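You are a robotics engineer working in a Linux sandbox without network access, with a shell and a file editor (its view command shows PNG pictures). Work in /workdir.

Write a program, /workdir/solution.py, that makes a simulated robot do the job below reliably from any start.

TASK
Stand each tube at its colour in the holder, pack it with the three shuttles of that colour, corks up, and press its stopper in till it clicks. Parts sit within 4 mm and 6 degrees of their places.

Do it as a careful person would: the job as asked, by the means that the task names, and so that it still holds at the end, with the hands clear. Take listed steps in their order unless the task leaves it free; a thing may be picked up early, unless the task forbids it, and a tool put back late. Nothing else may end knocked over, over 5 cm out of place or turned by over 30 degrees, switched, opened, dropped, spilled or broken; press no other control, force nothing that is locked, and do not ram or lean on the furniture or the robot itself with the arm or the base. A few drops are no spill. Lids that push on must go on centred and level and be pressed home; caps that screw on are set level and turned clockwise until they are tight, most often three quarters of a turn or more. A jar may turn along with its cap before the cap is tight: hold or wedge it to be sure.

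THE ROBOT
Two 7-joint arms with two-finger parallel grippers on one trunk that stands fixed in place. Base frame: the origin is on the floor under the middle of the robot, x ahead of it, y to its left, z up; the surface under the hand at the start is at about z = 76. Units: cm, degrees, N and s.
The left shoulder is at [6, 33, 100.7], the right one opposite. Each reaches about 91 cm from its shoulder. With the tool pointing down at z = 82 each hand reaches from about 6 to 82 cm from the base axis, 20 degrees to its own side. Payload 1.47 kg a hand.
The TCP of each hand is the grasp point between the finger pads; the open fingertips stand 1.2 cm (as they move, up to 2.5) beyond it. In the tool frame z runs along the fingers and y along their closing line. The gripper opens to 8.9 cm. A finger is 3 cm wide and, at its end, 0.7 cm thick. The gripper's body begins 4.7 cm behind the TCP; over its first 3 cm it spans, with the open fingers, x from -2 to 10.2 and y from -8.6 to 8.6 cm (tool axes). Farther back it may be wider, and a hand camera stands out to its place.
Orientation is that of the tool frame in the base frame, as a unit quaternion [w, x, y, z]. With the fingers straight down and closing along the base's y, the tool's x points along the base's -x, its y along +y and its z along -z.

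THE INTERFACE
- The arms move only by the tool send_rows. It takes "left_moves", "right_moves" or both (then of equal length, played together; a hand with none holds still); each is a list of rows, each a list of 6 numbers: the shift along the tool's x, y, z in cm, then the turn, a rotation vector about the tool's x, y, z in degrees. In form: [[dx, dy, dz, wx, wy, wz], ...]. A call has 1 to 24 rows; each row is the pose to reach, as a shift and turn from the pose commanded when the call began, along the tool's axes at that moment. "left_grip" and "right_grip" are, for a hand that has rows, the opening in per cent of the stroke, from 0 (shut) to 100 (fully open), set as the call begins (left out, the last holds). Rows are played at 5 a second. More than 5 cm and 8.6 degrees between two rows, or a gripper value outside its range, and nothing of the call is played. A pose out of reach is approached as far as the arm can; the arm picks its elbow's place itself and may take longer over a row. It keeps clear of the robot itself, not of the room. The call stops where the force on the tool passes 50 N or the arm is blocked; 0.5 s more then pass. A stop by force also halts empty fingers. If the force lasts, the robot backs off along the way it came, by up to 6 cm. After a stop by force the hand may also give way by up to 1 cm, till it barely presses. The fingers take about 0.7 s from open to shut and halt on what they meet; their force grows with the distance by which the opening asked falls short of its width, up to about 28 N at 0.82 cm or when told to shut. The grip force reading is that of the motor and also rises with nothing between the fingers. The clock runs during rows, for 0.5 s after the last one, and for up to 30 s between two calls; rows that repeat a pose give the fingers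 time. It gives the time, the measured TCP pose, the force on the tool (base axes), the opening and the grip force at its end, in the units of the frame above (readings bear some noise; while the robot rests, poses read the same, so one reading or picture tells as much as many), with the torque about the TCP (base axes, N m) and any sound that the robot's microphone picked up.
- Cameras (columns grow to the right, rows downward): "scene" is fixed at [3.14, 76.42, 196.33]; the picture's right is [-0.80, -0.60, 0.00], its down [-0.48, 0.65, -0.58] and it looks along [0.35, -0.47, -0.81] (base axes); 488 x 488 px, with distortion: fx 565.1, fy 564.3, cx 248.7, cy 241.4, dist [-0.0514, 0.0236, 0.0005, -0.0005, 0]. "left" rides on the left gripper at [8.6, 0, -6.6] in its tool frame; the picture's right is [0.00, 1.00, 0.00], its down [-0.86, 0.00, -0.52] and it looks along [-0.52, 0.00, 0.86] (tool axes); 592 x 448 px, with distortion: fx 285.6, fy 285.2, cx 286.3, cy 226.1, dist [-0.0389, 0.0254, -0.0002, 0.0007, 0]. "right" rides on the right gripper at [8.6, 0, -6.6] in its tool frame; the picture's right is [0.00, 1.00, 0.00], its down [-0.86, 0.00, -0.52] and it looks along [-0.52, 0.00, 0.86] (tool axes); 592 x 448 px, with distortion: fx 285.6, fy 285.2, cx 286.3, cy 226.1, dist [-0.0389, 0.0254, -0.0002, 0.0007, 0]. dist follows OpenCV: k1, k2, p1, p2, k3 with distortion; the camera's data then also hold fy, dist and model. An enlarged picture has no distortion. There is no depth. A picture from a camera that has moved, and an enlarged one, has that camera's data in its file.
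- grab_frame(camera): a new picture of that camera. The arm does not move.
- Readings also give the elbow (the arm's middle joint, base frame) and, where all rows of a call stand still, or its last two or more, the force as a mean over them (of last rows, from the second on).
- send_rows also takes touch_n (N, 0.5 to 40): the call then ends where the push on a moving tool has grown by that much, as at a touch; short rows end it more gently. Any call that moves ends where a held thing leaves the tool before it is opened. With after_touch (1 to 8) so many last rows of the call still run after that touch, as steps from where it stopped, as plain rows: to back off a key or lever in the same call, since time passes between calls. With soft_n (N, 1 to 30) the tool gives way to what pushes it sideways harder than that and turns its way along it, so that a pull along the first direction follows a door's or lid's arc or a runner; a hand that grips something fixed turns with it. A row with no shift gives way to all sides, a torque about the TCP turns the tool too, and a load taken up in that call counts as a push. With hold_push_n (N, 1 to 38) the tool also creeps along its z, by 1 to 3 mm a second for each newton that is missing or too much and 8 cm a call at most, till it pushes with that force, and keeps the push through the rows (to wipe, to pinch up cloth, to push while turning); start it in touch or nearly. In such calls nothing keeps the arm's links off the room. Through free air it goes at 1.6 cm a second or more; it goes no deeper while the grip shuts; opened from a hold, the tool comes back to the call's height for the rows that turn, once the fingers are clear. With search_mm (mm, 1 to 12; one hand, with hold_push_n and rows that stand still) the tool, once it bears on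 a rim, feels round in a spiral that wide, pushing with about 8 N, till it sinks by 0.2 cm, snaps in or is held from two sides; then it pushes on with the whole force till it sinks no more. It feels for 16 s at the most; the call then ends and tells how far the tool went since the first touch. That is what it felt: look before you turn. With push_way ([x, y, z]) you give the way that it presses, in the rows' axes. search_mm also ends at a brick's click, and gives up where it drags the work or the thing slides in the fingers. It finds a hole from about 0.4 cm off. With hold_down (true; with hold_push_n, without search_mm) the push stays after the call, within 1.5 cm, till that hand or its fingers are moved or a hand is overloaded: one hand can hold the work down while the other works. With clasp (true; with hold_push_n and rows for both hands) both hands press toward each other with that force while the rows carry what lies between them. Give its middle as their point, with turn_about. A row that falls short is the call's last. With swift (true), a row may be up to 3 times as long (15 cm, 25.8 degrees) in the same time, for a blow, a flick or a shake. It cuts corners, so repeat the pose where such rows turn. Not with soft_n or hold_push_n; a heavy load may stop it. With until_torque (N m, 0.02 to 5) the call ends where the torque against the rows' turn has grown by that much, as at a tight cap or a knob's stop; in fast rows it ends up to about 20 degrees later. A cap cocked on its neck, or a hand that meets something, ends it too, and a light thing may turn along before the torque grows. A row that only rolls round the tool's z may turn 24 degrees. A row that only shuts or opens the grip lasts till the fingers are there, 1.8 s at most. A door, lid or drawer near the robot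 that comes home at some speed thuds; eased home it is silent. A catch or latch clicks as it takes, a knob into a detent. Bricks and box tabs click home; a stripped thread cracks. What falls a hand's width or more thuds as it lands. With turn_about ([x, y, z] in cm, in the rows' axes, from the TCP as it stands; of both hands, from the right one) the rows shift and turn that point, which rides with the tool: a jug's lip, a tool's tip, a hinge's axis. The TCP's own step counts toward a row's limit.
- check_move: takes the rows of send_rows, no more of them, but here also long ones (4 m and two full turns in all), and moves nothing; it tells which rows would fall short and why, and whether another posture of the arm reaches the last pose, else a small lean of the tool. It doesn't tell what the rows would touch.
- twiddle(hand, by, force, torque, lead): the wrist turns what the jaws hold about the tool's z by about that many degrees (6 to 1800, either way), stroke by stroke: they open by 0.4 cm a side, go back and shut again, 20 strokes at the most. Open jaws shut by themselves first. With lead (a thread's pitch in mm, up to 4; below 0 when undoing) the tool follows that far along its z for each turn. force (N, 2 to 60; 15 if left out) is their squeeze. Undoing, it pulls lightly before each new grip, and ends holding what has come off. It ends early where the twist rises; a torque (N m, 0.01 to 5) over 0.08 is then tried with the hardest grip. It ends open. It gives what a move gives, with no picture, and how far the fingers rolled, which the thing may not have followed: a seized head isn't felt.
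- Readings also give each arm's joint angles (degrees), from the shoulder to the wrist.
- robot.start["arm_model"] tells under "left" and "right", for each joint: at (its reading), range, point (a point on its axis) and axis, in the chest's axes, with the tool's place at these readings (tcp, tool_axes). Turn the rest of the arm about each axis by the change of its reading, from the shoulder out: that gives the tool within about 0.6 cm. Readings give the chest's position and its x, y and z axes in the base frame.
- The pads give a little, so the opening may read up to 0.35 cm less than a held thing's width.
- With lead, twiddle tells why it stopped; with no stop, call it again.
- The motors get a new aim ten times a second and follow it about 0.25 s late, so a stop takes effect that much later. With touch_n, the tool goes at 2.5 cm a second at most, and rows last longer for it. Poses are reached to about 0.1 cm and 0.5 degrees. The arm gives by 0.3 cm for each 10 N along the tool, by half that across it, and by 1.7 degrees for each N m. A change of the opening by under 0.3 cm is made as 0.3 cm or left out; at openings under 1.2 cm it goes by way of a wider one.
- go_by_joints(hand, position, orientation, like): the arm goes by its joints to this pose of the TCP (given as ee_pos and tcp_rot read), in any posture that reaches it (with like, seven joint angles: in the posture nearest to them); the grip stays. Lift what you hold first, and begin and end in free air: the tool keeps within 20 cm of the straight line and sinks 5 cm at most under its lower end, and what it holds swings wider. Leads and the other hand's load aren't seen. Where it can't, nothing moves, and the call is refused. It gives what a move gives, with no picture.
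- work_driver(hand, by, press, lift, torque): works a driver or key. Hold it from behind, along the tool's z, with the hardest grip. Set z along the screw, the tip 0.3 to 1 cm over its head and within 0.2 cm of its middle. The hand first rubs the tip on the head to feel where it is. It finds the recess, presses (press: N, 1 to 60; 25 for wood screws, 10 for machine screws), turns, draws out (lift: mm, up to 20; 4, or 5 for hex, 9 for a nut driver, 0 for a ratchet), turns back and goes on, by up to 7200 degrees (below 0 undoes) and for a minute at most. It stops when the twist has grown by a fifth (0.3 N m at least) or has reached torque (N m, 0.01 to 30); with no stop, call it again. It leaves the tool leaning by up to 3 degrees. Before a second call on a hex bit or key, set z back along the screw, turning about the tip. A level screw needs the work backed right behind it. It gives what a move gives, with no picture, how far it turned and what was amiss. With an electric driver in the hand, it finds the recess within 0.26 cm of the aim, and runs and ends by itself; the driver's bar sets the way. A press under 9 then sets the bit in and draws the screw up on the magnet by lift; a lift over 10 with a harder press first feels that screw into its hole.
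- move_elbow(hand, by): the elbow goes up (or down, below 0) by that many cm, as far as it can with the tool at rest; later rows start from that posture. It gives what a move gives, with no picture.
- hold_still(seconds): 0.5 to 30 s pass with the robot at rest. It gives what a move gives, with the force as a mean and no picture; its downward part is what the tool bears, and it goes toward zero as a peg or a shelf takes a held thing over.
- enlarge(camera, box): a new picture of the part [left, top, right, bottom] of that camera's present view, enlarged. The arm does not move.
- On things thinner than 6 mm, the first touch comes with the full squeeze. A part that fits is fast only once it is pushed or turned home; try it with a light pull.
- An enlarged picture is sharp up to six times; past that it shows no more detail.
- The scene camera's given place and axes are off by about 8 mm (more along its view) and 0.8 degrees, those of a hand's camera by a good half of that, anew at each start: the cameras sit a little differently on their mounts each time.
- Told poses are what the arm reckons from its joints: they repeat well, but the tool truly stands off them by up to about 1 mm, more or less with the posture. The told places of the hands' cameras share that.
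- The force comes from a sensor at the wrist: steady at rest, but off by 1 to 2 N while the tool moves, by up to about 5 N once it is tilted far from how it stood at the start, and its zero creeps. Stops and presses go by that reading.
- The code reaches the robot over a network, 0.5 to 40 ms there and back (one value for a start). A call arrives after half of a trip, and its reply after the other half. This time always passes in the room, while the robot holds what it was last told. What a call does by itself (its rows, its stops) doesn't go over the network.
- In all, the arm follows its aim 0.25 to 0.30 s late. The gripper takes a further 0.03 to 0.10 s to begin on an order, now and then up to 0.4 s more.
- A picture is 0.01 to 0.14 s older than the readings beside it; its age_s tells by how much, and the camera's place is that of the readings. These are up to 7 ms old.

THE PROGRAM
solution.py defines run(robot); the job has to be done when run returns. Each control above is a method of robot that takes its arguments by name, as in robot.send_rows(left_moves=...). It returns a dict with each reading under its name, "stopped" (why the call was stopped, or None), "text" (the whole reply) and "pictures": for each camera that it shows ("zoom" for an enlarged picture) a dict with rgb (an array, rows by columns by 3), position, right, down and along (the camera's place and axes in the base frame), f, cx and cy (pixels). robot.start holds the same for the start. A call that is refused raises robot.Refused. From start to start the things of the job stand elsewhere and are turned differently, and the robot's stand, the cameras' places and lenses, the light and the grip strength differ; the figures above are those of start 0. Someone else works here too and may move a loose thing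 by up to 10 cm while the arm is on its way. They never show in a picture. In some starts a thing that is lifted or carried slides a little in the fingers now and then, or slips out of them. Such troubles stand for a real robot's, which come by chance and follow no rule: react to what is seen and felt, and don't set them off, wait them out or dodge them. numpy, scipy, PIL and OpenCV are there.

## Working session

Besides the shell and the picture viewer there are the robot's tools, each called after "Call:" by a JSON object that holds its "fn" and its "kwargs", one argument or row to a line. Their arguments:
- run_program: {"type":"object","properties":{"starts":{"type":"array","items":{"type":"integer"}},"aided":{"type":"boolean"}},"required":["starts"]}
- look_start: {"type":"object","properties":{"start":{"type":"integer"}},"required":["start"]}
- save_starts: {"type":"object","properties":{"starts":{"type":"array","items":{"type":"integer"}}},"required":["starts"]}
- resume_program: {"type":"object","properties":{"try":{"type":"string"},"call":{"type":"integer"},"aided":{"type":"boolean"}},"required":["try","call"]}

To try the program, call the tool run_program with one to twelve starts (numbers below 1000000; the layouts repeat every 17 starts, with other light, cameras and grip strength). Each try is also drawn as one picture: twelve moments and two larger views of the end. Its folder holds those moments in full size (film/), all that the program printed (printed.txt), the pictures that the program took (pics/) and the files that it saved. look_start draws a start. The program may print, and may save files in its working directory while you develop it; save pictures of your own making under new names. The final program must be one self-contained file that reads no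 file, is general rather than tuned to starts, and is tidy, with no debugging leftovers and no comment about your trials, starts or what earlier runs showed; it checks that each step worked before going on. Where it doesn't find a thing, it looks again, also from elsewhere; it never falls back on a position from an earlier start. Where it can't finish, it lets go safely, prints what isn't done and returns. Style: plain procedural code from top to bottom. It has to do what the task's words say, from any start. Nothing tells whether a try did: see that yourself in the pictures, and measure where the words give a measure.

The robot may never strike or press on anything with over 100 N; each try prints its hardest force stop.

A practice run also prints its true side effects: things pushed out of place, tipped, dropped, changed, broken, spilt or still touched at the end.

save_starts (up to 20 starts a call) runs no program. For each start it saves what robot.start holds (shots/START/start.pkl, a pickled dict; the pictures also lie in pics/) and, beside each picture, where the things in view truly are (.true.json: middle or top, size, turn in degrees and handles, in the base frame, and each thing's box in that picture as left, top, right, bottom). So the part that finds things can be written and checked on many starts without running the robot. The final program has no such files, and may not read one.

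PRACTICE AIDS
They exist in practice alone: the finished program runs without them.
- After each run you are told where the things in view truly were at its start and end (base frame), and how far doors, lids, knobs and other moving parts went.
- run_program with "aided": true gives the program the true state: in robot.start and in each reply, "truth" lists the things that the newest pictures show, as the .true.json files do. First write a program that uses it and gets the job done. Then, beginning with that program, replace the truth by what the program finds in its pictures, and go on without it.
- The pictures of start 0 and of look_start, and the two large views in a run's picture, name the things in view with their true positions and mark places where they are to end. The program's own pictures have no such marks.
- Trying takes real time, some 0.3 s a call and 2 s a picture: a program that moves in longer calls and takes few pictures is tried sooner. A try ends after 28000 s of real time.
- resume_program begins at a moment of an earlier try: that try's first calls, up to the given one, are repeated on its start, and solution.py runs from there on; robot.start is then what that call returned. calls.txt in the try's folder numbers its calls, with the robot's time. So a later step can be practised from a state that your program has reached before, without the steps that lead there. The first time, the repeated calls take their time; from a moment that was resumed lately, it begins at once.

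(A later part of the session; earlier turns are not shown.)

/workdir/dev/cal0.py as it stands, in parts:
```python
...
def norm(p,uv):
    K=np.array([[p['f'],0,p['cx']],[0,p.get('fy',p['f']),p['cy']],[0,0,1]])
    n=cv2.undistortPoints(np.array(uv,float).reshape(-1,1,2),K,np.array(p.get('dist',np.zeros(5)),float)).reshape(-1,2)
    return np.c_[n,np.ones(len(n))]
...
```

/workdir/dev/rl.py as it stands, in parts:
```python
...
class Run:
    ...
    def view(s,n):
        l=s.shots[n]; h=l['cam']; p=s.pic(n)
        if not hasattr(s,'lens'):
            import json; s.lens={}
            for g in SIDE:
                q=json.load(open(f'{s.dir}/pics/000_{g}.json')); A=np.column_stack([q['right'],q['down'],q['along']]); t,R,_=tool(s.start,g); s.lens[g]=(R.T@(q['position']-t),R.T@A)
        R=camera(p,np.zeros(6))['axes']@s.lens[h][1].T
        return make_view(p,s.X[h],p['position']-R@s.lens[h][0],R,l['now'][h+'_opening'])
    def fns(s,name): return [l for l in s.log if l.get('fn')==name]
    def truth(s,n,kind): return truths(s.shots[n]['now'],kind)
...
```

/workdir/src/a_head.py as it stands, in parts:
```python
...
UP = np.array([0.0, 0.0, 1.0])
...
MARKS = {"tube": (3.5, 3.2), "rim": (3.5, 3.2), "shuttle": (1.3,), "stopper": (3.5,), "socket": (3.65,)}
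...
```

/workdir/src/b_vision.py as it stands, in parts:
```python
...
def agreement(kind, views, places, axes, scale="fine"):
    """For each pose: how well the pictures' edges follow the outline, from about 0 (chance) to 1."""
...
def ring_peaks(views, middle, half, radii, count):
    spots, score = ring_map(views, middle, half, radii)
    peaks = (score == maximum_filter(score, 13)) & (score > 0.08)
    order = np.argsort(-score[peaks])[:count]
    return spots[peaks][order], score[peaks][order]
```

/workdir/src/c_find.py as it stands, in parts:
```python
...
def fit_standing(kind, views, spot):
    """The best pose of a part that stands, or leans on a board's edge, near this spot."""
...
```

```bash
cd /workdir; cat src/e_job.py src/z_dev.py; cat dev/rl.py dev/lib.py dev/o.sh dev/build.sh
```

```text
# ---------------------------------------------------------------- the steps of the job

def survey(job):
    """Looks over the table with both hands and notes where everything is."""
    views, aside = [], [(0, 0), (-4, 5), (2, -5)][job["surveys"] % 3]
    job["surveys"] += 1
    for arm in job["arms"]:
        side, shots = SIDE[arm["hand"]], []
        for x, y, z, heading, pitch in SURVEY:
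            place = np.array([x + aside[0], (y + aside[1]) * side, z], float)
            move(arm, (place, hand_frame(heading * side, pitch)), grip=15, rest=2)
            shots.append(take_picture(arm))
        park(arm)
        if arm["mount"] is None:
            arm["mount"] = calibrate([shot[0] for shot in shots])
        if arm["mount"] is not None:
            views += [make_view(picture, arm["mount"], *tool) for picture, *tool in shots]
    if any(arm["mount"] is None for arm in job["arms"]):
        raise Setback("a hand's camera couldn't be set against the table")

    def search(kind, height, count):
        return find_standing(kind, views, np.array([62, 5, height]), np.array([28, 64]), count)

    for socket in search("socket", HOLDER_TOP, 6)[::-1]:
        if socket["colour"]:
            job["sockets"][socket["colour"]] = socket["place"]
    job["parts"] = (search("tube", BOARD + FOOT["tube"], 6) + search("shuttle", BOARD + FOOT["shuttle"], 24)
                    + search("stopper", BOARD + FOOT["stopper"], 10) + search("stopper", RIM + 0.2, 3))


def take_arm(job, arm):
    """Parks the other arm if it was the last one at work."""
    if job["busy"] is not None and job["busy"] is not arm:
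        park(job["busy"])
    job["busy"] = arm


def pick_up(job, part, goal, leave_out=None):
    """Looks at a part closely, takes it and lifts it. Gives the arm that holds it."""
    kind, grip = part["kind"], GRIPS[part["kind"]]
    arm, held, heading = plan_grip(job, part, goal, leave_out)
    take_arm(job, arm)
    tcp, frame = hand_pose(held, part["place"], part["axis"], heading)
    ahead = unit(frame[:, 0] * [1, 1, 0])
    above = np.array([tcp[0], tcp[1], max(CLEAR + 3.5, tcp[2] + 7)])
    travel(arm, above - 7 * ahead + 8 * np.cross(ahead, UP) * SIDE[arm["hand"]], frame, grip=grip["wide"])
    views = [look(arm, part["place"], part["place"] - FOOT[kind] * part["axis"] / 2, room=6)]
    move(arm, (above, frame), (tcp + 6 * UP, frame), step=3)
    views.append(look(arm, part["place"], room=4))
    found = find_standing(kind, views, part["place"], 1.5, 2)
    if not found:
        raise Setback(f"the {kind} isn't where it was")
    if found[0]["colour"] not in (None, part["colour"]):
        part["colour"] = found[0]["colour"]
        return None
    part.update(place=found[0]["place"], axis=found[0]["axis"] if lean(found[0]["axis"]) > 4 else UP)
    tcp, frame = hand_pose(held, part["place"], part["axis"], heading)
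    move(arm, (tcp + 4 * part["axis"], frame))
    if move(arm, (tcp, frame), step=1, touch_n=4) and np.linalg.norm(arm["aim"][0] - tcp) > 0.3:
        raise Setback(f"the fingers met something beside the {kind}")
    view = look(arm, part["place"], part["place"] - FOOT[kind] * part["axis"], room=3.6)
    seen, score = fit_held(kind, view, held, 0)
    if score < 0.3 or np.linalg.norm(seen[0] - held[0]) > 0.7:
        raise Setback(f"the {kind} isn't between the fingers")
    squeeze(arm, grip["shut"])
    if abs(reading(arm, "opening") - grip["width"]) > 0.25:
        raise Setback(f"the fingers didn't close on the {kind}")
    arm["held"] = dict(part=part, pose=held, heading=heading)
    job["parts"] = [other for other in job["parts"] if other is not part]
    shift(arm, 3 * UP, step=1.5, rest=0)
    return arm


def foot_error(view, held, kind, mouth):
    """How far the mouth lies, across, from the foot of the held part."""
    foot = view["tcp"] + view["frame"] @ (held[0] - FOOT[kind] * held[1])
    return (mouth - foot) * [1, 1, 0]


def line_up(job, arm, target, mouth, leave_out, gap):
    """Brings the held part upright over a socket's or tube's mouth, its foot a gap above it. Gives
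    the mouth's place as it is seen now."""
    kind = arm["held"]["part"]["kind"]
    stand = FOOT[kind] * UP
    heading = best_heading(job, arm, kind, arm["held"]["pose"], mouth + stand - (2.4 if kind == "tube" else 0) * UP,
                           UP, leave_out)[1]
    if heading is None:
        raise Setback(f"no room for the hand at the {target}")
    for _ in range(4):
        tcp, frame = hand_pose(arm["held"]["pose"], np.array([mouth[0], mouth[1], CLEAR]) + stand, UP, heading)
        travel(arm, tcp - 8 * unit(frame[:, 0] * [1, 1, 0]), frame, hang=tcp[2] - CLEAR)
        tcp, frame = arm["aim"]
        view = look(arm, mouth, tcp + frame @ arm["held"]["pose"][0], room=4 if kind != "shuttle" else 3.5)
        held, score = fit_held(kind, view, arm["held"]["pose"])
        if score < 0.3:
            continue
        swung = lean(held[1], arm["held"]["pose"][1])
        arm["held"]["pose"] = held
        view = blot_out(view, kind, view["tcp"] + view["frame"] @ held[0], view["frame"] @ held[1])
        spots = ring_peaks([view], mouth, 2.0, MARKS[target], 1)[0]
        pose = best_fit(target, [view], spots if len(spots) else mouth, UP, (0.5, 0.5, 0.1, 0.3, 0.3, 1))
        if agreement(target, [view], *pose)[0] < 0.35:
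            raise Setback(f"the {target} isn't where it was")
        mouth = pose[0]
        if swung > 6:
            continue
        tcp, frame = hand_pose(held, mouth + stand + gap * UP, UP, heading)
        move(arm, (np.array([tcp[0], tcp[1], arm["aim"][0][2]]), frame), (tcp, frame), step=3)
        view = look(arm, mouth, mouth + stand, room=3.7)
        now, score = fit_held(kind, view, held)
        if np.linalg.norm(foot_error(view, now, kind, mouth) - foot_error(view, held, kind, mouth)) < 0.25:
            shift(arm, foot_error(view, held, kind, mouth))
            return mouth
    raise Setback(f"the {kind} couldn't be lined up with the {target}")


def lower_in(job, arm, target, mouth, leave_out, depth, enough, touch):
    """Lowers the held part into a mouth, by this depth or till it touches at least so far in."""
    for _ in range(4):
        mouth = line_up(job, arm, target, mouth, leave_out, 0.8)
        level = arm["aim"][0][2] - 0.8
        shift(arm, -(depth + 0.8) * UP, step=0.5, touch_n=touch)
        if level - arm["aim"][0][2] > enough:
            return mouth, level - arm["aim"][0][2]
        shift(arm, 2 * UP)
    raise Setback(f"the part kept catching on the {target}'s edge")


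def let_go(arm, grip):
    squeeze(arm, grip)
    part, arm["held"] = arm["held"]["part"], None
    return part


def look_down(arm, place, back):
    """A view from above, with the camera so far behind a place."""
    frame = arm["aim"][1]
    lens = frame @ arm["lens"]["at"]
    spot = place - lens - back * unit(frame[:, 0] * [1, 1, 0])
    travel(arm, np.array([spot[0], spot[1], CLEAR + 4.5]), frame, hang=4.5)
    return look(arm, place, room=4.2)


def the_part(job, kind, colour):
    found = [part for part in job["parts"] if part["kind"] == kind and part["colour"] in (colour, None)
             and (kind == "tube" or part["place"][2] < RIM - 5)]
    if not found:
        raise Setback(f"no {kind} found" if colour is None else f"no {colour} {kind} found")
    return min(found, key=lambda part: (part["colour"] != colour, part["place"][0]))


def stand_tube(job, colour):
    tube = the_part(job, "tube", colour)
    if colour not in job["sockets"]:
        raise Setback(f"no {colour} socket found")
    socket = job["sockets"][colour]
    if np.linalg.norm(tube["place"] - [socket[0], socket[1], RIM]) < 0.5:
        return
    arm = pick_up(job, tube, np.array([socket[0], socket[1], RIM]))
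    if arm is None:
        raise Setback("the tube is of another colour")
    socket, depth = lower_in(job, arm, "socket", socket, None, 3.0, 1.9, 5)
    job["sockets"][colour] = socket
    let_go(arm, 92)
    place = np.array([socket[0], socket[1], RIM])
    found = find_standing("tube", [look_down(arm, place, 0)], place, 1.0, 1)
    if not found or np.linalg.norm(found[0]["place"] - place) > 0.5:
        raise Setback(f"the {colour} tube doesn't stand in its socket")
    job["parts"].append(dict(found[0], colour=colour))


def pack_shuttle(job, colour):
    tube = the_part(job, "tube", colour)
    mouth = np.array([tube["place"][0], tube["place"][1], RIM])
    arm = None
    while arm is None:
        arm = pick_up(job, the_part(job, "shuttle", colour), mouth + 0.8 * UP, tube)
    mouth, depth = lower_in(job, arm, "rim", mouth, tube, 6.6, 3.0, 3)
    tube["place"] = mouth
    let_go(arm, 38)
    count = count_corks([look_down(arm, mouth, 1.5), look_down(arm, mouth, -1.5)], mouth)
    job["counts"].append(count)


def close_tube(job, colour):
    tube = the_part(job, "tube", colour)
    mouth = np.array([tube["place"][0], tube["place"][1], RIM])
    arm = pick_up(job, the_part(job, "stopper", None), mouth + 0.2 * UP, tube)
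    mouth, depth = lower_in(job, arm, "rim", mouth, tube, 1.2, 0.3, 4)
    level, clicked = arm["aim"][0][2], False
    for _ in range(10):
        shift(arm, -0.2 * UP)
        clicked = clicked or "snap" in arm["reply"]["text"]
        if reading(arm, "contact_force")[2] > (24 if clicked else 36):
            break
    shift(arm, (measured(arm)[0][2] - arm["aim"][0][2]) * UP)
    if not clicked:
        raise Setback(f"the {colour} tube's stopper didn't click")
    let_go(arm, 48)
    found = find_standing("stopper", [look_down(arm, mouth, 0)], mouth + 0.2 * UP, 1.0, 1)
    job["parts"] += found


def clear_hands(job):
    """After a setback: puts back what a hand still holds, and parks the arms."""
    arm = job["busy"]
    if arm is None:
        return
    held, arm["held"] = arm["held"], None
    if held and abs(reading(arm, "opening") - GRIPS[held["part"]["kind"]]["width"]) < 0.15:
        part = held["part"]
        tcp, frame = hand_pose(held["pose"], part["place"], part["axis"], held["heading"])
        travel(arm, tcp + 2 * UP, frame, hang=FOOT[part["kind"]] + 2)
        shift(arm, -2.2 * UP, step=0.5, touch_n=3)
    squeeze(arm, min(reading(arm, "opening") / 0.089 + 16, 100))
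    park(arm)
    job["busy"] = None


def run(robot):
    job = dict(arms=[unfold(robot, hand) for hand in SIDE], busy=None, sockets={}, parts=[], surveys=0, counts=[])
    steps = [(step, colour) for step in (stand_tube, pack_shuttle, pack_shuttle, pack_shuttle, close_tube)
             for colour in COLOURS]
    fresh = False
    for step, colour in steps:
        for attempt in range(3):
            try:
                if not fresh:
                    clear_hands(job)
                    survey(job)
                    fresh = True
                step(job, colour)
                break
            except Setback as why:
                fresh = False
                job["why"] = str(why)
        else:
            print("not done:", step.__name__, colour, job["why"])
            break
    clear_hands(job)


# ---- dev wrapper
import pickle, sys, time, traceback
_LOG, _OUT, _STATE = [], [], dict(n=0, call=0, reply={})
_run = run
def _say(*a): _OUT.append(f"[{_STATE['call']} t{_STATE['reply'].get('time', 0):.0f} p{_STATE['n']}] " + " ".join(str(x) for x in a))
def _fmt(v):
    if isinstance(v, dict) and "kind" in v: return f"<{v['kind']} {v['colour']} {np.round(v['place'], 2)} lean {lean(v['axis']):.1f} s{v['score']:.2f}>"
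    if isinstance(v, dict): return v.get("hand", "{}")
    if isinstance(v, tuple) and len(v) == 2 and all(getattr(x, "shape", 0) == (3,) for x in v): return f"{np.round(v[0], 2)} p{np.degrees(np.arctan2(v[1][0], -v[1][2])):.1f} r{np.degrees(v[1][1]):.1f}"
    if isinstance(v, (list, tuple)): return "[" + ", ".join(_fmt(x) for x in v) + "]"
    if isinstance(v, np.ndarray): return str(np.round(v, 2)) if v.size < 7 else "M"
    if isinstance(v, (float, np.floating)): return f"{v:.2f}"
    return str(v)
class _Proxy:
    def __init__(s, r): s._r = r; s.start = r.start; s.Refused = r.Refused
    def __getattr__(s, name):
        def f(**kw):
            r = getattr(s._r, name)(**kw); _STATE["call"] += 1
            pics = {k: {a: b for a, b in p.items() if a != "rgb"} for k, p in (r.get("pictures") or {}).items()}
            if pics: _STATE["n"] += 1
            if "time" in r: _STATE["reply"] = r
            stack = [f.name for f in traceback.extract_stack()[:-1] if not f.name.startswith(("_", "<"))]
            _LOG.append(dict(call=_STATE["call"], name=name, kw=kw, pics=pics, n=_STATE["n"], stack=stack[-6:], now={k: v for k, v in r.items() if k not in ("pictures", "text")}, heard=[l for l in r["text"].split("\n") if "heard" in l]))
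            if r.get("stopped") and "row's line" not in r["stopped"]: _say("STOP", r["stopped"])
            if _LOG[-1]["heard"]: _say(_LOG[-1]["heard"])
            return r
        return f
def _trace(name, args=True):
    g = globals().get(name)
    if g is None: return
    def _w(*a, **k):
        if args == "pre": _say(">>", name, *[_fmt(x) for x in a[1:]])
        t = time.process_time()
        r = g(*a, **k)
        if args != "pre": _say(name, *([_fmt(x) for x in a if isinstance(x, str)] if args else []), "->", _fmt(r))
        if name == "calibrate": _STATE.setdefault("mounts", []).append(r)
        if name == "survey": _say("world", "%.1fs" % (time.process_time() - t), {k: v.round(2) for k, v in a[0]["sockets"].items()}, *["\n      " + _fmt(p) for p in a[0]["parts"]])
        _LOG.append(dict(fn=name, call=_STATE["call"], n=_STATE["n"], res=r if name in ("fit_held", "line_up", "lower_in", "count_corks", "find_standing") else None, args=[x for x in a if isinstance(x, (str, tuple, np.ndarray))]))
        return r
    _w.__name__ = name
    globals()[name] = _w
for _n in ("stand_tube", "pack_shuttle", "close_tube", "survey", "pick_up", "clear_hands", "set_right"): _trace(_n, "pre")
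for _n in ("calibrate", "plan_grip", "fit_held", "line_up", "lower_in", "count_corks"): _trace(_n)
def _sb(self, *a):
    Exception.__init__(self, *a); _say("SETBACK", *a); _STATE.setdefault("sb", []).append(str(a[0])[:40])
Setback.__init__ = _sb
def run(robot):
    try: _run(_Proxy(robot))
    except Exception: _say(traceback.format_exc()); print(traceback.format_exc()[-120:])
    print(_STATE.get("sb", [])[:6])
    pickle.dump(dict(log=_LOG, mounts=_STATE.get("mounts"), start={k: v for k, v in robot.start.items() if k != "pictures"}), open("log.pkl", "wb")); open("out.txt", "w").write("\n".join(_OUT) + "\n")
from lib import *
import glob
class Run:
    def __init__(s,name):
        s.dir=glob.glob(f'/workdir/runs/{name}')[0]; d=pickle.load(open(s.dir+'/log.pkl','rb')); s.log=d['log']; s.start=d['start']
        s.X=dict(zip(('left','right'),d['mounts'] or [])); s.shots={}; now=s.start
        s.files=sorted(f for f in glob.glob(s.dir+'/pics/*.png') if not os.path.basename(f).startswith('000'))
        for l in s.log:
            if 'now' not in l: continue
            if 'time' in l['now']: now=l['now']
            if l['pics']: s.shots[l['n']]=dict(l,now=dict(now,truth=l['now'].get('truth',[])),cam=l['kw']['camera'])
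    def pic(s,n):
        l=s.shots[n]; p=dict(list(l['pics'].values())[0]); p['rgb']=np.ascontiguousarray(cv2.imread(s.files[n-1])[...,::-1]); return p
    def view(s,n):
        l=s.shots[n]; h=l['cam']; p=s.pic(n)
        if not hasattr(s,'lens'):
            import json; s.lens={}
            for g in SIDE:
                q=json.load(open(f'{s.dir}/pics/000_{g}.json')); A=np.column_stack([q['right'],q['down'],q['along']]); t,R,_=tool(s.start,g); s.lens[g]=(R.T@(q['position']-t),R.T@A)
        R=camera(p,np.zeros(6))['axes']@s.lens[h][1].T
        return make_view(p,s.X[h],p['position']-R@s.lens[h][0],R,l['now'][h+'_opening'])
    def fns(s,name): return [l for l in s.log if l.get('fn')==name]
    def truth(s,n,kind): return truths(s.shots[n]['now'],kind)
if __name__=='__main__':
    r=Run(sys.argv[1]); idx=eval(sys.argv[2]); ims=[]
    for n in idx:
        v=r.view(n); it=[]
        for l in r.fns('fit_held'):
            if l['n']==n: (p,a),sc=l['res']; it.append((l['args'][0],v['tcp']+v['frame']@p,v['frame']@a))
        im=overlay(v,it); k=float(sys.argv[4])/max(im.shape); ims.append(cv2.resize(im,None,fx=k,fy=k,interpolation=cv2.INTER_AREA))
    show(ims,int(sys.argv[3]),1,[f"{n} {r.shots[n]['stack'][-3]}" for n in idx])
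import sys,time
from data import *
for f in sorted(x[:-3] for x in os.listdir('/workdir/src') if x[0] in 'abcdefgh' and x.endswith('.py')):
    if os.path.exists(f'/workdir/src/{f}.py'): exec(compile(open(f'/workdir/src/{f}.py').read(),f+'.py','exec'))
np.set_printoptions(precision=2,suppress=True,linewidth=200)
def tool(now,h):
    w,x,y,z=now[h+'_tcp_rot']; return np.array(now[h+'_ee_pos']),Rotation.from_quat([x,y,z,w]).as_matrix(),now[h+'_opening']
def V(l,X): return make_view(l['pic'],X[l['cam']],*tool(l['now'],l['cam']))
def overlay(v,items,s=1,mask=True):
    im=cv2.resize((255*(v['rgb']/255.)**0.8).astype(np.uint8),None,fx=s,fy=s,interpolation=cv2.INTER_CUBIC)
    if mask:
        e=cv2.resize(np.float32(v['sees']>100),None,fx=s,fy=s,interpolation=cv2.INTER_NEAREST); im[cv2.Canny((e*255).astype(np.uint8),50,100)>0]=(0,255,255)
    for it in items:
        kind,p,a=it[:3]
        P,T,W=outline(kind,v,np.array(p,float)[None],np.array(a,float)[None],1)
        for u,w in zip(project(v,P[0]),W[0]):
            if w>0: cv2.circle(im,tuple(np.round(((u+0.5)*s-0.5)*16).astype(int)),14,it[3] if len(it)>3 else (0,255,0),-1,cv2.LINE_AA,4)
    return im
def crop(im,v,p,r,s=1,size=300):
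    u=(project(v,np.array(p,float))+0.5)*s-0.5; k=r*v['focal'][0]/max((np.array(p)-v['at'])@v['axes'][:,2],1)*s; z=size/2/k
    return cv2.warpAffine(im,np.array([[z,0,size/2-z*u[0]],[0,z,size/2-z*u[1]]]),(size,size),flags=cv2.INTER_AREA)
OFFS={'tube':7.6,'shuttle':3.05,'stopper':-0.1}
def kind_of(t):
    n=t['name']; return 'holder' if 'holder' in n else 'stopper' if 'stopper' in n else 'shuttle' if 'shuttle' in n and 'band' in n else 'tube' if 'short' in n else None
def truths(now,kind):
    if kind=='socket':
        H=[t for t in now['truth'] if kind_of(t)=='holder'][0]; ax=np.array([np.cos(np.radians(H['yaw'])),np.sin(np.radians(H['yaw'])),0])
        return [dict(name=c,p=np.array([*H['centre'][:2],79.6])+k*9.5*ax,tilt=0,centre=np.array([*H['centre'][:2],79.6])+k*9.5*ax) for c,k in (('green',-1),('blue',0),('red',1))]
    return [dict(t,p=np.array(t['centre'])+UP*OFFS[kind]) for t in now['truth'] if kind_of(t)==kind]
def alltruth(L):
    T=[]
    for l in L:
        for t in l['now']['truth']:
            if not any(t['name']==u['name'] and np.allclose(t['centre'],u['centre'],atol=0.5) for u in T): T.append(t)
    return dict(truth=T)
#!/bin/bash
# o.sh run from to : compact out.txt between picture numbers
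grep -v "^      <" /workdir/runs/$1/out.txt | grep -v -e calibrate -e ">> clear" -e ">> survey" | awk -v a=${2:-0} -v b=${3:-9999} '{p=$3; gsub(/[p\]]/,"",p); if (p+0>=a && p+0<=b) print}' | sed -E 's/^\[([0-9]+) t[0-9]+ p([0-9]+)\]/\1:\2/; s/ +/ /g; s/array//g' | cut -c1-150
#!/bin/bash
cd /workdir/src
if [ "$1" = final ]; then cat [a-y]_*.py > ../solution.py; else cat [a-z]_*.py > ../solution.py; fi
python3 -m py_compile ../solution.py && wc -l ../solution.py
```

```bash
cd /workdir; dev/o.sh 011_start0 30 130 | head -120
```

```text
89:31 fit_held shuttle -> [[-1.03 0.01 2.2 ] p33.4 r-0.9, 0.32]
93:32 fit_held shuttle -> [[-0.7 0.09 1.68] p33.1 r-0.2, 0.64]
95:33 fit_held shuttle -> [[-0.67 0.1 1.65] p33.2 r-0.3, 0.73]
96:33 line_up rim -> [45.34 16.05 92.38]
97:33 lower_in rim -> [[45.34 16.05 92.38], 6.60]
102:35 count_corks -> 0
102:35 >> pack_shuttle green
102:35 >> pick_up <shuttle green [ 51.89 -11.78 84.11] lean 0.2 s0.67> [63.68 11.72 93.2 ] <tube green [63.68 11.72 92.39] lean 0.0 s0.72>
102:35 plan_grip -> [right, [-0.73 0. 1.87] p33.0 r0.0, 24.82]
109:38 fit_held shuttle -> [[-0.65 0.21 1.79] p33.3 r-0.1, 0.55]
113:39 fit_held shuttle -> [[-0.69 0.1 1.86] p33.2 r0.3, 0.65]
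115:40 fit_held shuttle -> [[-0.69 0.11 1.84] p33.2 r0.6, 0.66]
116:40 line_up rim -> [63.84 11.61 92.06]
117:40 lower_in rim -> [[63.84 11.61 92.06], 6.60]
122:42 count_corks -> 1
122:42 >> pack_shuttle blue
122:42 >> pick_up <shuttle blue [ 51.4 -19.6 84.04] lean 0.6 s0.59> [54.42 14. 93.2 ] <tube blue [54.42 14. 92.43] lean 0.0 s0.77>
122:42 plan_grip -> [right, [-0.73 0. 1.87] p33.0 r0.0, 16.45]
129:45 fit_held shuttle -> [[-0.72 0.04 2.01] p33.2 r-0.9, 0.47]
133:46 fit_held shuttle -> [[-0.66 0.09 1.91] p33.1 r0.4, 0.58]
135:47 fit_held shuttle -> [[-0.66 0.11 1.9 ] p33.1 r0.6, 0.65]
136:47 line_up rim -> [54.52 13.83 92.39]
137:47 lower_in rim -> [[54.52 13.83 92.39], 6.60]
138:47 ['heard: thud']
142:49 count_corks -> 1
142:49 >> pack_shuttle red
142:49 >> pick_up <shuttle red [ 59.19 -20.06 84.14] lean 0.3 s0.62> [45.34 16.05 93.2 ] <tube red [45.34 16.05 92.38] lean 0.0 s0.74>
142:49 plan_grip -> [right, [-0.73 0. 1.87] p33.0 r0.0, 13.68]
149:52 fit_held shuttle -> [[-0.71 0.2 1.91] p33.0 r0.4, 0.45]
153:53 fit_held shuttle -> [[-0.71 0.02 1.92] p57.2 r0.1, 0.67]
155:54 fit_held shuttle -> [[-0.72 0.02 1.92] p57.1 r0.1, 0.58]
157:55 fit_held shuttle -> [[-0.67 0.03 1.87] p57.0 r-0.7, 0.68]
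158:55 line_up rim -> [45.34 16.03 92.4 ]
162:56 fit_held shuttle -> [[-0.75 0.02 1.93] p57.2 r0.3, 0.56]
164:57 fit_held shuttle -> [[-0.69 0.02 1.87] p57.3 r0.7, 0.69]
165:57 line_up rim -> [45.34 16.06 92.4 ]
169:58 fit_held shuttle -> [[-0.7 0.02 1.88] p42.2 r0.2, 0.62]
171:59 fit_held shuttle -> [[-0.74 0.03 1.92] p42.4 r0.2, 0.60]
173:60 fit_held shuttle -> [[-0.71 0.03 1.88] p42.4 r-0.2, 0.69]
174:60 line_up rim -> [45.35 16.1 92.39]
178:61 fit_held shuttle -> [[-0.79 0.02 1.96] p57.3 r0.5, 0.66]
180:62 fit_held shuttle -> [[-0.76 0.02 1.94] p57.4 r0.6, 0.57]
182:63 fit_held shuttle -> [[-0.72 0.02 1.89] p57.4 r1.6, 0.71]
183:63 line_up rim -> [45.46 15.74 92.41]
185:63 SETBACK the part kept catching on the rim's edge
211:73 world 17.2s {'green': ([63.74, 11.78, 79.6 ]), 'blue': ([54.49, 13.98, 79.59]), 'red': ([45.24, 16.22, 79.59])} 
211:73 >> pack_shuttle red
211:73 >> pick_up <shuttle red [ 59.63 -20.06 84.71] lean 16.6 s0.48> [45.24 16.22 93.2 ] <tube red [45.24 16.22 92.1 ] lean 0.2 s0.74>
211:73 plan_grip -> [right, [-0.73 0. 1.87] p33.0 r0.0, 1.56]
218:76 fit_held shuttle -> [[-0.76 0.13 1.82] p32.6 r0.7, 0.39]
222:77 fit_held shuttle -> [[-1.08 0.03 2.07] p57.7 r-0.3, 0.67]
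224:78 fit_held shuttle -> [[-1.05 0.03 2.05] p57.7 r-0.4, 0.58]
224:78 SETBACK the rim isn't where it was
250:88 world 17.2s {'green': ([63.74, 11.78, 79.6 ]), 'blue': ([54.49, 13.98, 79.59]), 'red': ([45.24, 16.22, 79.59])} 
250:88 >> pack_shuttle red
250:88 >> pick_up <shuttle red [ 67.46 -12.72 84.11] lean 0.3 s0.57> [45.21 15.66 93.2 ] <tube red [45.21 15.66 91.66] lean 0.2 s0.69>
250:88 plan_grip -> [right, [-0.73 0. 1.87] p33.0 r0.0, 18.26]
254:90 SETBACK the shuttle isn't where it was
```

```bash
cd /workdir/dev; python3 rl.py 011_start0 "[49,50,51,52,53,54,55,56]" 4 400
```

```text
(no output)
```

View /workdir/view/a.png

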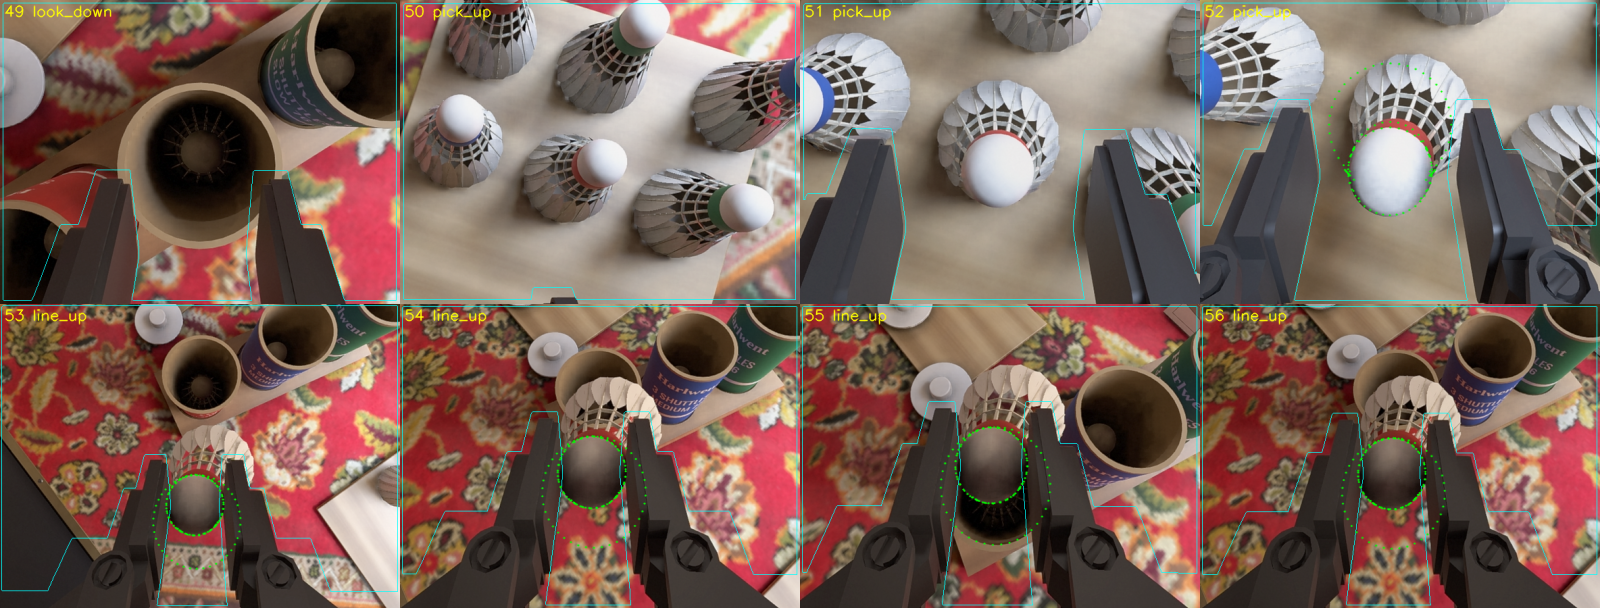

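```bash
cd /workdir/dev; cat > t11.py <<'E'
from rl import *
r=Run('011_start0')
for n in (50,51,52,53,54,55,58,61,76,77):
    v=r.view(n)
    print(n, v['tcp'].round(2), r.shots[n]['now']['right_opening'], r.shots[n]['now']['right_contact_force'])
    for t in r.truth(n,'shuttle'):
        if np.linalg.norm(np.array(t['centre'])-v['tcp'])<8.5: print('    ',{k:t[k] for k in t if k not in('box','p','name')}, t['name'][:22])
for l in r.log:
    if 'now' in l and 143<=l['call']<=153 and 'time' in l['now']: print(l['call'],l['stack'][-3:],l['now']['right_ee_pos'],l['now']['right_contact_force'],l['now']['right_opening'],l['now']['stopped'])
E
python3 t11.py
```

```text
50 [ 49.97 -13.99  99.54] 4.39 [0.1, 0.0, 0.2]
51 [ 58.74 -20.02  92.11] 4.39 [0.3, -0.1, 0.2]
52 [ 58.87 -20.19  86.19] 4.39 [-0.1, -0.2, 0.4]
     {'centre': [59.1, -20.0, 81.1], 'size': [6.2, 5.9, 8.7], 'yaw': 86.0, 'tilt': 0, 'foot_top_z': [76.8, 85.5]} red-band shuttle
53 [ 39.86   9.61 105.47] 2.57 [-0.1, 0.0, 0.3]
     {'centre': [40.5, 9.9, 100.5], 'size': [6.2, 5.9, 8.7], 'yaw': 123.0, 'tilt': 9, 'foot_top_z': [95.5, 105.4]} red-band shuttle
54 [ 39.37   8.93 105.13] 2.57 [-0.2, -0.3, 0.2]
     {'centre': [41.3, 10.7, 100.8], 'size': [6.2, 5.9, 8.7], 'yaw': 122.0, 'tilt': 29, 'foot_top_z': [95.5, 106.1]} red-band shuttle
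55 [ 44.41  15.14 102.32] 2.57 [0.0, 0.0, 0.5]
     {'centre': [46.3, 17.0, 98.0], 'size': [6.2, 5.9, 8.7], 'yaw': 122.0, 'tilt': 29, 'foot_top_z': [92.7, 103.3]} red-band shuttle
58 [ 39.63   8.9  105.07] 2.57 [0.1, -0.1, 0.5]
     {'centre': [41.6, 10.8, 100.8], 'size': [6.2, 5.9, 8.7], 'yaw': 122.0, 'tilt': 30, 'foot_top_z': [95.4, 106.2]} red-band shuttle
61 [ 39.93   9.26 105.3 ] 2.51 [0.4, 0.1, 0.2]
     {'centre': [41.2, 10.3, 100.5], 'size': [6.2, 5.9, 8.7], 'yaw': 122.0, 'tilt': 17, 'foot_top_z': [95.4, 105.6]} red-band shuttle
76 [ 58.87 -20.34  86.66] 4.46 [0.4, 0.1, 0.3]
     {'centre': [60.8, -19.7, 82.0], 'size': [6.2, 5.9, 8.7], 'yaw': 84.0, 'tilt': 25, 'foot_top_z': [76.5, 87.6]} red-band shuttle
77 [ 39.83   9.69 105.46] 2.61 [0.1, -0.2, -0.1]
     {'centre': [40.7, 10.3, 100.5], 'size': [6.2, 5.9, 8.7], 'yaw': 134.0, 'tilt': 15, 'foot_top_z': [95.4, 105.7]} red-band shuttle
143 ['pick_up', 'travel', 'move'] [49.89, -14.08, 99.52] [0.1, 0.0, 0.2] 4.39 None
145 ['pack_shuttle', 'pick_up', 'move'] [58.67, -20.07, 92.11] [0.3, -0.1, 0.2] 4.39 None
147 ['pack_shuttle', 'pick_up', 'move'] [59.28, -20.73, 90.09] [0.0, 0.0, 0.7] 4.39 None
148 ['pack_shuttle', 'pick_up', 'move'] [58.79, -20.25, 86.18] [-0.1, -0.2, 0.4] 4.39 None
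150 ['pick_up', 'squeeze', 'move'] [58.79, -20.26, 86.18] [-0.1, -0.1, 0.4] 2.57 None
151 ['pick_up', 'shift', 'move'] [58.81, -20.29, 89.16] [0.2, -0.3, 0.2] 2.57 None
152 ['line_up', 'travel', 'move'] [39.82, 9.54, 105.46] [-0.1, 0.0, 0.3] 2.57 None
```

```bash
cd /workdir/dev; ./o.sh 011_start9 10 90 | cut -c1-130 | head -70; python3 rl.py 011_start9 "[13,14,15,16,41,42,43,44,83,84,85,98]" 4 400
```

```text
26:10 world 13.1s {'green': ([71.68, 19.63, 79.6 ]), 'red': ([55.12, 10.31, 79.6 ]), 'blue': ([63.38, 14.97, 79.6 ])} 
26:10 >> stand_tube red
26:10 >> pick_up <tube red [68.66 45.98 92.12] lean 0.2 s0.72> [55.12 10.31 92.4 ]
26:10 plan_grip -> [left, [ 0.38 0. -0.71] p28.0 r0.0, 47.70]
33:13 fit_held tube -> [[ 0.41 -0.18 -0.67] p27.8 r-0.1, 0.76]
37:14 fit_held tube -> [[ 0.36 -0.08 -0.57] p28.1 r0.7, 0.76]
39:15 fit_held tube -> [[ 0.36 -0.07 -0.56] p28.1 r0.6, 0.80]
40:15 line_up socket -> [55.11 10.3 79.6 ]
41:15 lower_in socket -> [[55.11 10.3 79.6 ], 2.42]
44:16 SETBACK the red tube doesn't stand in its socket
68:26 world 17.7s {'green': ([71.69, 19.63, 79.6 ]), 'red': ([55.11, 10.3 , 79.6 ]), 'blue': ([63.41, 14.98, 79.6 ])} 
68:26 >> stand_tube red
68:26 >> stand_tube green
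68:26 >> pick_up <tube green [68.52 36.5 91.93] lean 0.2 s0.79> [71.69 19.63 92.4 ]
68:26 plan_grip -> [left, [ 0.38 0. -0.71] p28.0 r0.0, 3.20]
75:29 fit_held tube -> [[ 0.21 -0.3 -0.63] p28.2 r-0.1, 0.79]
79:30 fit_held tube -> [[ 0.19 -0.08 -0.57] p28.1 r0.5, 0.76]
81:31 fit_held tube -> [[ 0.19 -0.06 -0.56] p28.4 r0.6, 0.78]
82:31 line_up socket -> [71.7 19.61 79.59]
83:31 lower_in socket -> [[71.7 19.61 79.59], 2.43]
86:32 >> stand_tube blue
86:32 >> pick_up <tube blue [68.81 55.56 92. ] lean 0.3 s0.77> [63.41 14.98 92.4 ]
86:32 plan_grip -> [left, [ 0.38 0. -0.71] p28.0 r0.0, 19.76]
93:35 fit_held tube -> [[ 0.2 -0.29 -0.59] p28.0 r-0.2, 0.78]
97:36 fit_held tube -> [[ 0.12 -0.09 -0.37] p31.4 r0.2, 0.83]
99:37 fit_held tube -> [[ 0.11 -0.09 -0.37] p31.4 r0.1, 0.79]
100:37 line_up socket -> [63.41 14.97 79.6 ]
104:38 fit_held tube -> [[ 0.15 -0.09 -0.39] p31.3 r0.1, 0.77]
106:39 fit_held tube -> [[ 0.15 -0.09 -0.4 ] p31.3 r0.1, 0.79]
107:39 line_up socket -> [63.41 14.97 79.59]
111:40 fit_held tube -> [[ 0.19 -0.1 -0.43] p31.3 r0.1, 0.78]
113:41 fit_held tube -> [[ 0.19 -0.1 -0.43] p31.3 r-0.0, 0.79]
114:41 line_up socket -> [63.39 14.94 79.6 ]
118:42 fit_held tube -> [[ 0.22 -0.1 -0.39] p31.1 r0.1, 0.77]
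120:43 fit_held tube -> [[ 0.22 -0.1 -0.39] p31.1 r0.2, 0.78]
121:43 line_up socket -> [63.4 14.97 79.59]
123:43 SETBACK the part kept catching on the socket's edge
150:53 world 17.3s {'green': ([71.7 , 19.61, 79.59]), 'red': ([55.11, 10.3 , 79.6 ]), 'blue': ([63.34, 15.02, 79.6 ])} 
150:53 >> stand_tube blue
150:53 >> pick_up <tube blue [69.5 55.55 91.72] lean 0.1 s0.80> [63.34 15.02 92.4 ]
150:53 plan_grip -> [left, [ 0.38 0. -0.71] p28.0 r0.0, 19.55]
157:56 fit_held tube -> [[ 0.2 -0.22 -0.57] p28.1 r-0.3, 0.79]
161:57 fit_held tube -> [[ 0.17 -0.09 -0.49] p28.2 r0.1, 0.80]
163:58 fit_held tube -> [[ 0.15 -0.09 -0.48] p28.5 r0.2, 0.77]
164:58 line_up socket -> [63.43 14.98 79.59]
165:58 lower_in socket -> [[63.43 14.98 79.59], 2.41]
168:59 >> pack_shuttle red
168:59 >> pick_up <shuttle red [36.22 40.95 83.53] lean 13.6 s0.48> [54.81 10.46 93.2 ] <tube red [54.81 10.46 92.27] lean 0.2 s0.
168:59 plan_grip -> [left, [-0.73 0. 1.87] p33.0 r0.0, 64.74]
172:61 SETBACK the shuttle isn't where it was
196:71 world 18.0s {'green': ([71.7 , 19.61, 79.59]), 'red': ([55.11, 10.3 , 79.6 ]), 'blue': ([63.43, 14.98, 79.59])} 
196:71 >> pack_shuttle red
196:71 >> pick_up <shuttle red [ 56. -26.52 83.78] lean 10.5 s0.65> [54.82 10.42 93.2 ] <tube red [54.82 10.42 92.39] lean 0.5 s0.
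196:71 plan_grip -> [right, [-0.73 0. 1.87] p33.0 r0.0, 7.38]
203:74 fit_held shuttle -> [[-0.68 -0.11 1.94] p32.8 r0.1, 0.60]
207:75 fit_held shuttle -> [[-0.76 -0.04 2.06] p52.4 r-0.1, 0.70]
209:76 fit_held shuttle -> [[-0.72 -0.03 2.02] p32.6 r0.4, 0.70]
211:77 fit_held shuttle -> [[-0.63 -0.03 1.95] p32.8 r0.8, 0.67]
213:78 fit_held shuttle -> [[-0.63 -0.04 1.93] p33.0 r0.8, 0.68]
214:78 line_up rim -> [54.9 10.56 91.78]
218:79 fit_held shuttle -> [[-0.63 -0.03 1.92] p31.7 r0.9, 0.65]
220:80 fit_held shuttle -> [[-0.63 -0.03 1.91] p31.8 r0.8, 0.69]
221:80 line_up rim -> [54.92 10.55 91.8 ]
222:80 lower_in rim -> [[54.92 10.55 91.8 ], 6.60]
227:82 count_corks -> 1
227:82 >> pack_shuttle green
227:82 >> pick_up <shuttle green [60.49 -5.15 84.19] lean 1.2 s0.65> [71.7 19.7 93.2] <tube green [71.7 19.7 92.4] lean 0.4 s0.72>
227:82 plan_grip -> [left, [-0.73 0. 1.87] p33.0 r0.0, -34.99]
235:85 fit_held shuttle -> [[-1.17 -0.21 2.67] p33.0 r0.4, 0.42]
235:85 SETBACK the shuttle isn't between the fingers
```

View /workdir/view/a.png

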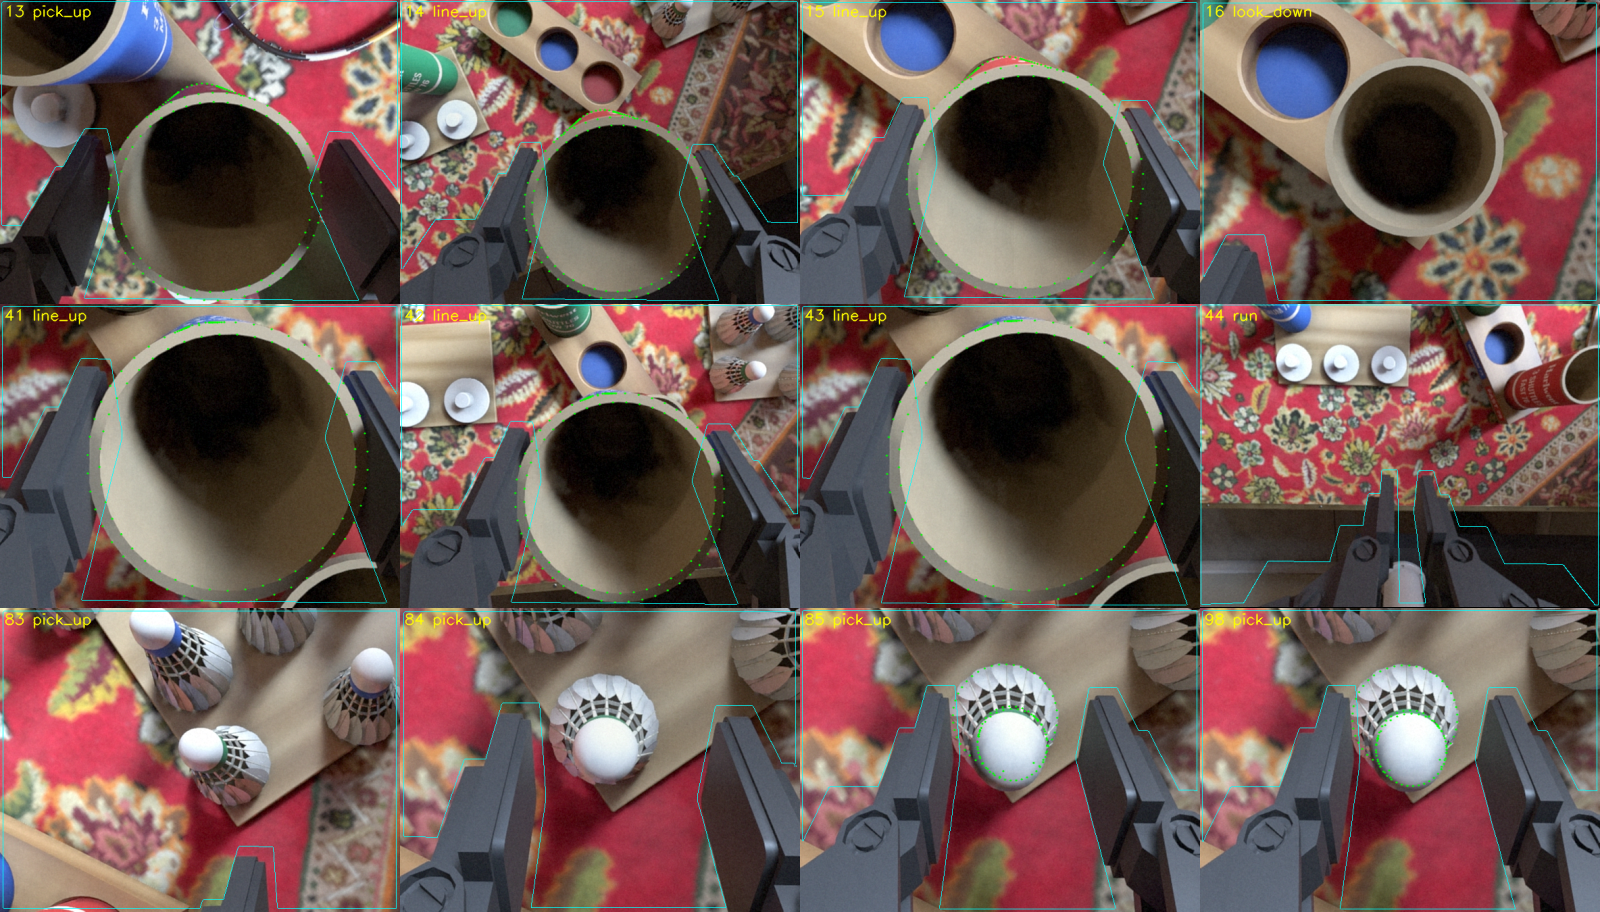

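```bash
cd /workdir/dev; cat > t11.py <<'E'
from rl import *
r=Run('011_start9')
for n in (16,35,36,37,38,41,43,57,58):
    v=r.view(n)
    print(n, v['tcp'].round(2), r.shots[n]['now']['left_opening'], r.shots[n]['now']['left_contact_force'], end=' ')
    for t in r.truth(n,'tube'):
        if np.linalg.norm(np.array(t['centre'])[:2]-v['tcp'][:2])<7: print({k:t[k] for k in t if k in('centre','tilt','foot_top_z')}, t['name'][:6], end=' ')
    print()
print([ (l['n'],[(p['place'],p['score']) for p in l['res']]) for l in r.fns('find_standing')])
v=r.view(16); pl=np.array([55.11,10.3,92.4]); print(ring_peaks([v],pl,1.0,MARKS['tube'],3)); print(fit_standing('tube',[v],pl)); print(agreement('tube',[v],pl,UP),agreement('rim',[v],pl,UP))
for l in r.log:
    if 'now' in l and 92<=l['call']<=102 and 'time' in l['now']: print(l['call'],l['stack'][-3:],l['now']['left_ee_pos'],l['now']['left_contact_force'],l['now']['left_torque'],l['now']['left_opening'],l['now']['left_gripper_force'])
E
python3 t11.py
```

```text
16 [ 50.97  11.61 100.54] 8.21 [0.1, -0.2, 0.0] {'centre': [55.0, 10.4, 84.8], 'tilt': 0, 'foot_top_z': [77.2, 92.4]} short  
35 [68.98 55.21 91.43] 8.5 [-0.2, -0.3, 0.1] {'centre': [68.8, 55.5, 84.4], 'tilt': 0, 'foot_top_z': [76.8, 92.0]} short  
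36 [ 55.38  15.39 110.35] 6.88 [-0.2, -0.1, -0.6] {'centre': [55.3, 15.7, 103.3], 'tilt': 0, 'foot_top_z': [95.7, 110.9]} short  {'centre': [55.0, 10.4, 84.8], 'tilt': 0, 'foot_top_z': [77.2, 92.4]} short  
37 [63.44 14.56 95.13] 6.88 [-0.1, 0.0, -0.5] {'centre': [63.8, 14.8, 88.1], 'tilt': 3, 'foot_top_z': [80.2, 95.9]} short  
38 [ 55.76  16.89 110.82] 6.88 [-0.1, -0.2, -0.5] {'centre': [56.0, 17.0, 103.8], 'tilt': 2, 'foot_top_z': [96.0, 111.6]} short  {'centre': [55.0, 10.4, 84.8], 'tilt': 0, 'foot_top_z': [77.2, 92.4]} short  
41 [63.4 14.5 95.2] 6.88 [0.0, -0.2, -0.1] {'centre': [63.6, 14.7, 88.2], 'tilt': 2, 'foot_top_z': [80.4, 95.9]} short  
43 [63.42 14.66 95.13] 6.84 [0.0, -0.2, -0.2] {'centre': [63.6, 14.8, 88.0], 'tilt': 1, 'foot_top_z': [80.3, 95.7]} short  
57 [ 55.64  17.07 110.35] 6.84 [0.0, -0.1, -0.3] {'centre': [55.6, 17.4, 103.3], 'tilt': 1, 'foot_top_z': [95.6, 110.9]} short  {'centre': [55.0, 10.4, 84.8], 'tilt': 0, 'foot_top_z': [77.2, 92.4]} short  
58 [63.43 14.58 95.02] 6.84 [0.2, 0.0, -0.3] {'centre': [63.4, 14.8, 87.9], 'tilt': 0, 'foot_top_z': [80.3, 95.6]} short  
[]
(array([[54.86, 10.43, 92.4 ]]), array([0.53]))
{'kind': 'tube', 'place': array([54.98, 10.3 , 92.38]), 'axis': array([-0.,  0.,  1.]), 'colour': None, 'score': np.float64(0.7583692933186056)}
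[0.28] [0.28]
92 ['stand_tube', 'pick_up', 'move'] [68.86, 55.44, 91.39] [-0.2, -0.3, 0.1] [0.03, -0.02, 0.01] 8.5 0.1
94 ['pick_up', 'squeeze', 'move'] [68.85, 55.45, 91.46] [-0.6, -0.4, 2.3] [0.03, -0.03, 0.0] 6.88 10.4
95 ['pick_up', 'shift', 'move'] [68.84, 55.43, 94.36] [-0.2, -0.2, -0.7] [0.03, -0.04, 0.01] 6.88 9.7
96 ['line_up', 'travel', 'move'] [55.32, 15.67, 110.32] [-0.2, -0.1, -0.6] [0.0, -0.02, 0.01] 6.88 10.0
98 ['lower_in', 'line_up', 'move'] [63.37, 14.85, 95.1] [-0.1, 0.0, -0.5] [0.0, 0.0, 0.01] 6.88 9.5
100 ['line_up', 'shift', 'move'] [63.47, 15.14, 95.13] [-0.3, -0.2, -0.3] [0.03, -0.02, 0.03] 6.88 9.8
101 ['lower_in', 'shift', 'move'] [63.51, 15.09, 94.15] [-0.3, 0.1, 0.8] [0.0, 0.04, 0.01] 6.88 10.2
102 ['lower_in', 'shift', 'move'] [63.47, 15.16, 96.12] [-0.1, -0.1, -0.2] [0.01, 0.02, 0.02] 6.88 9.2
```

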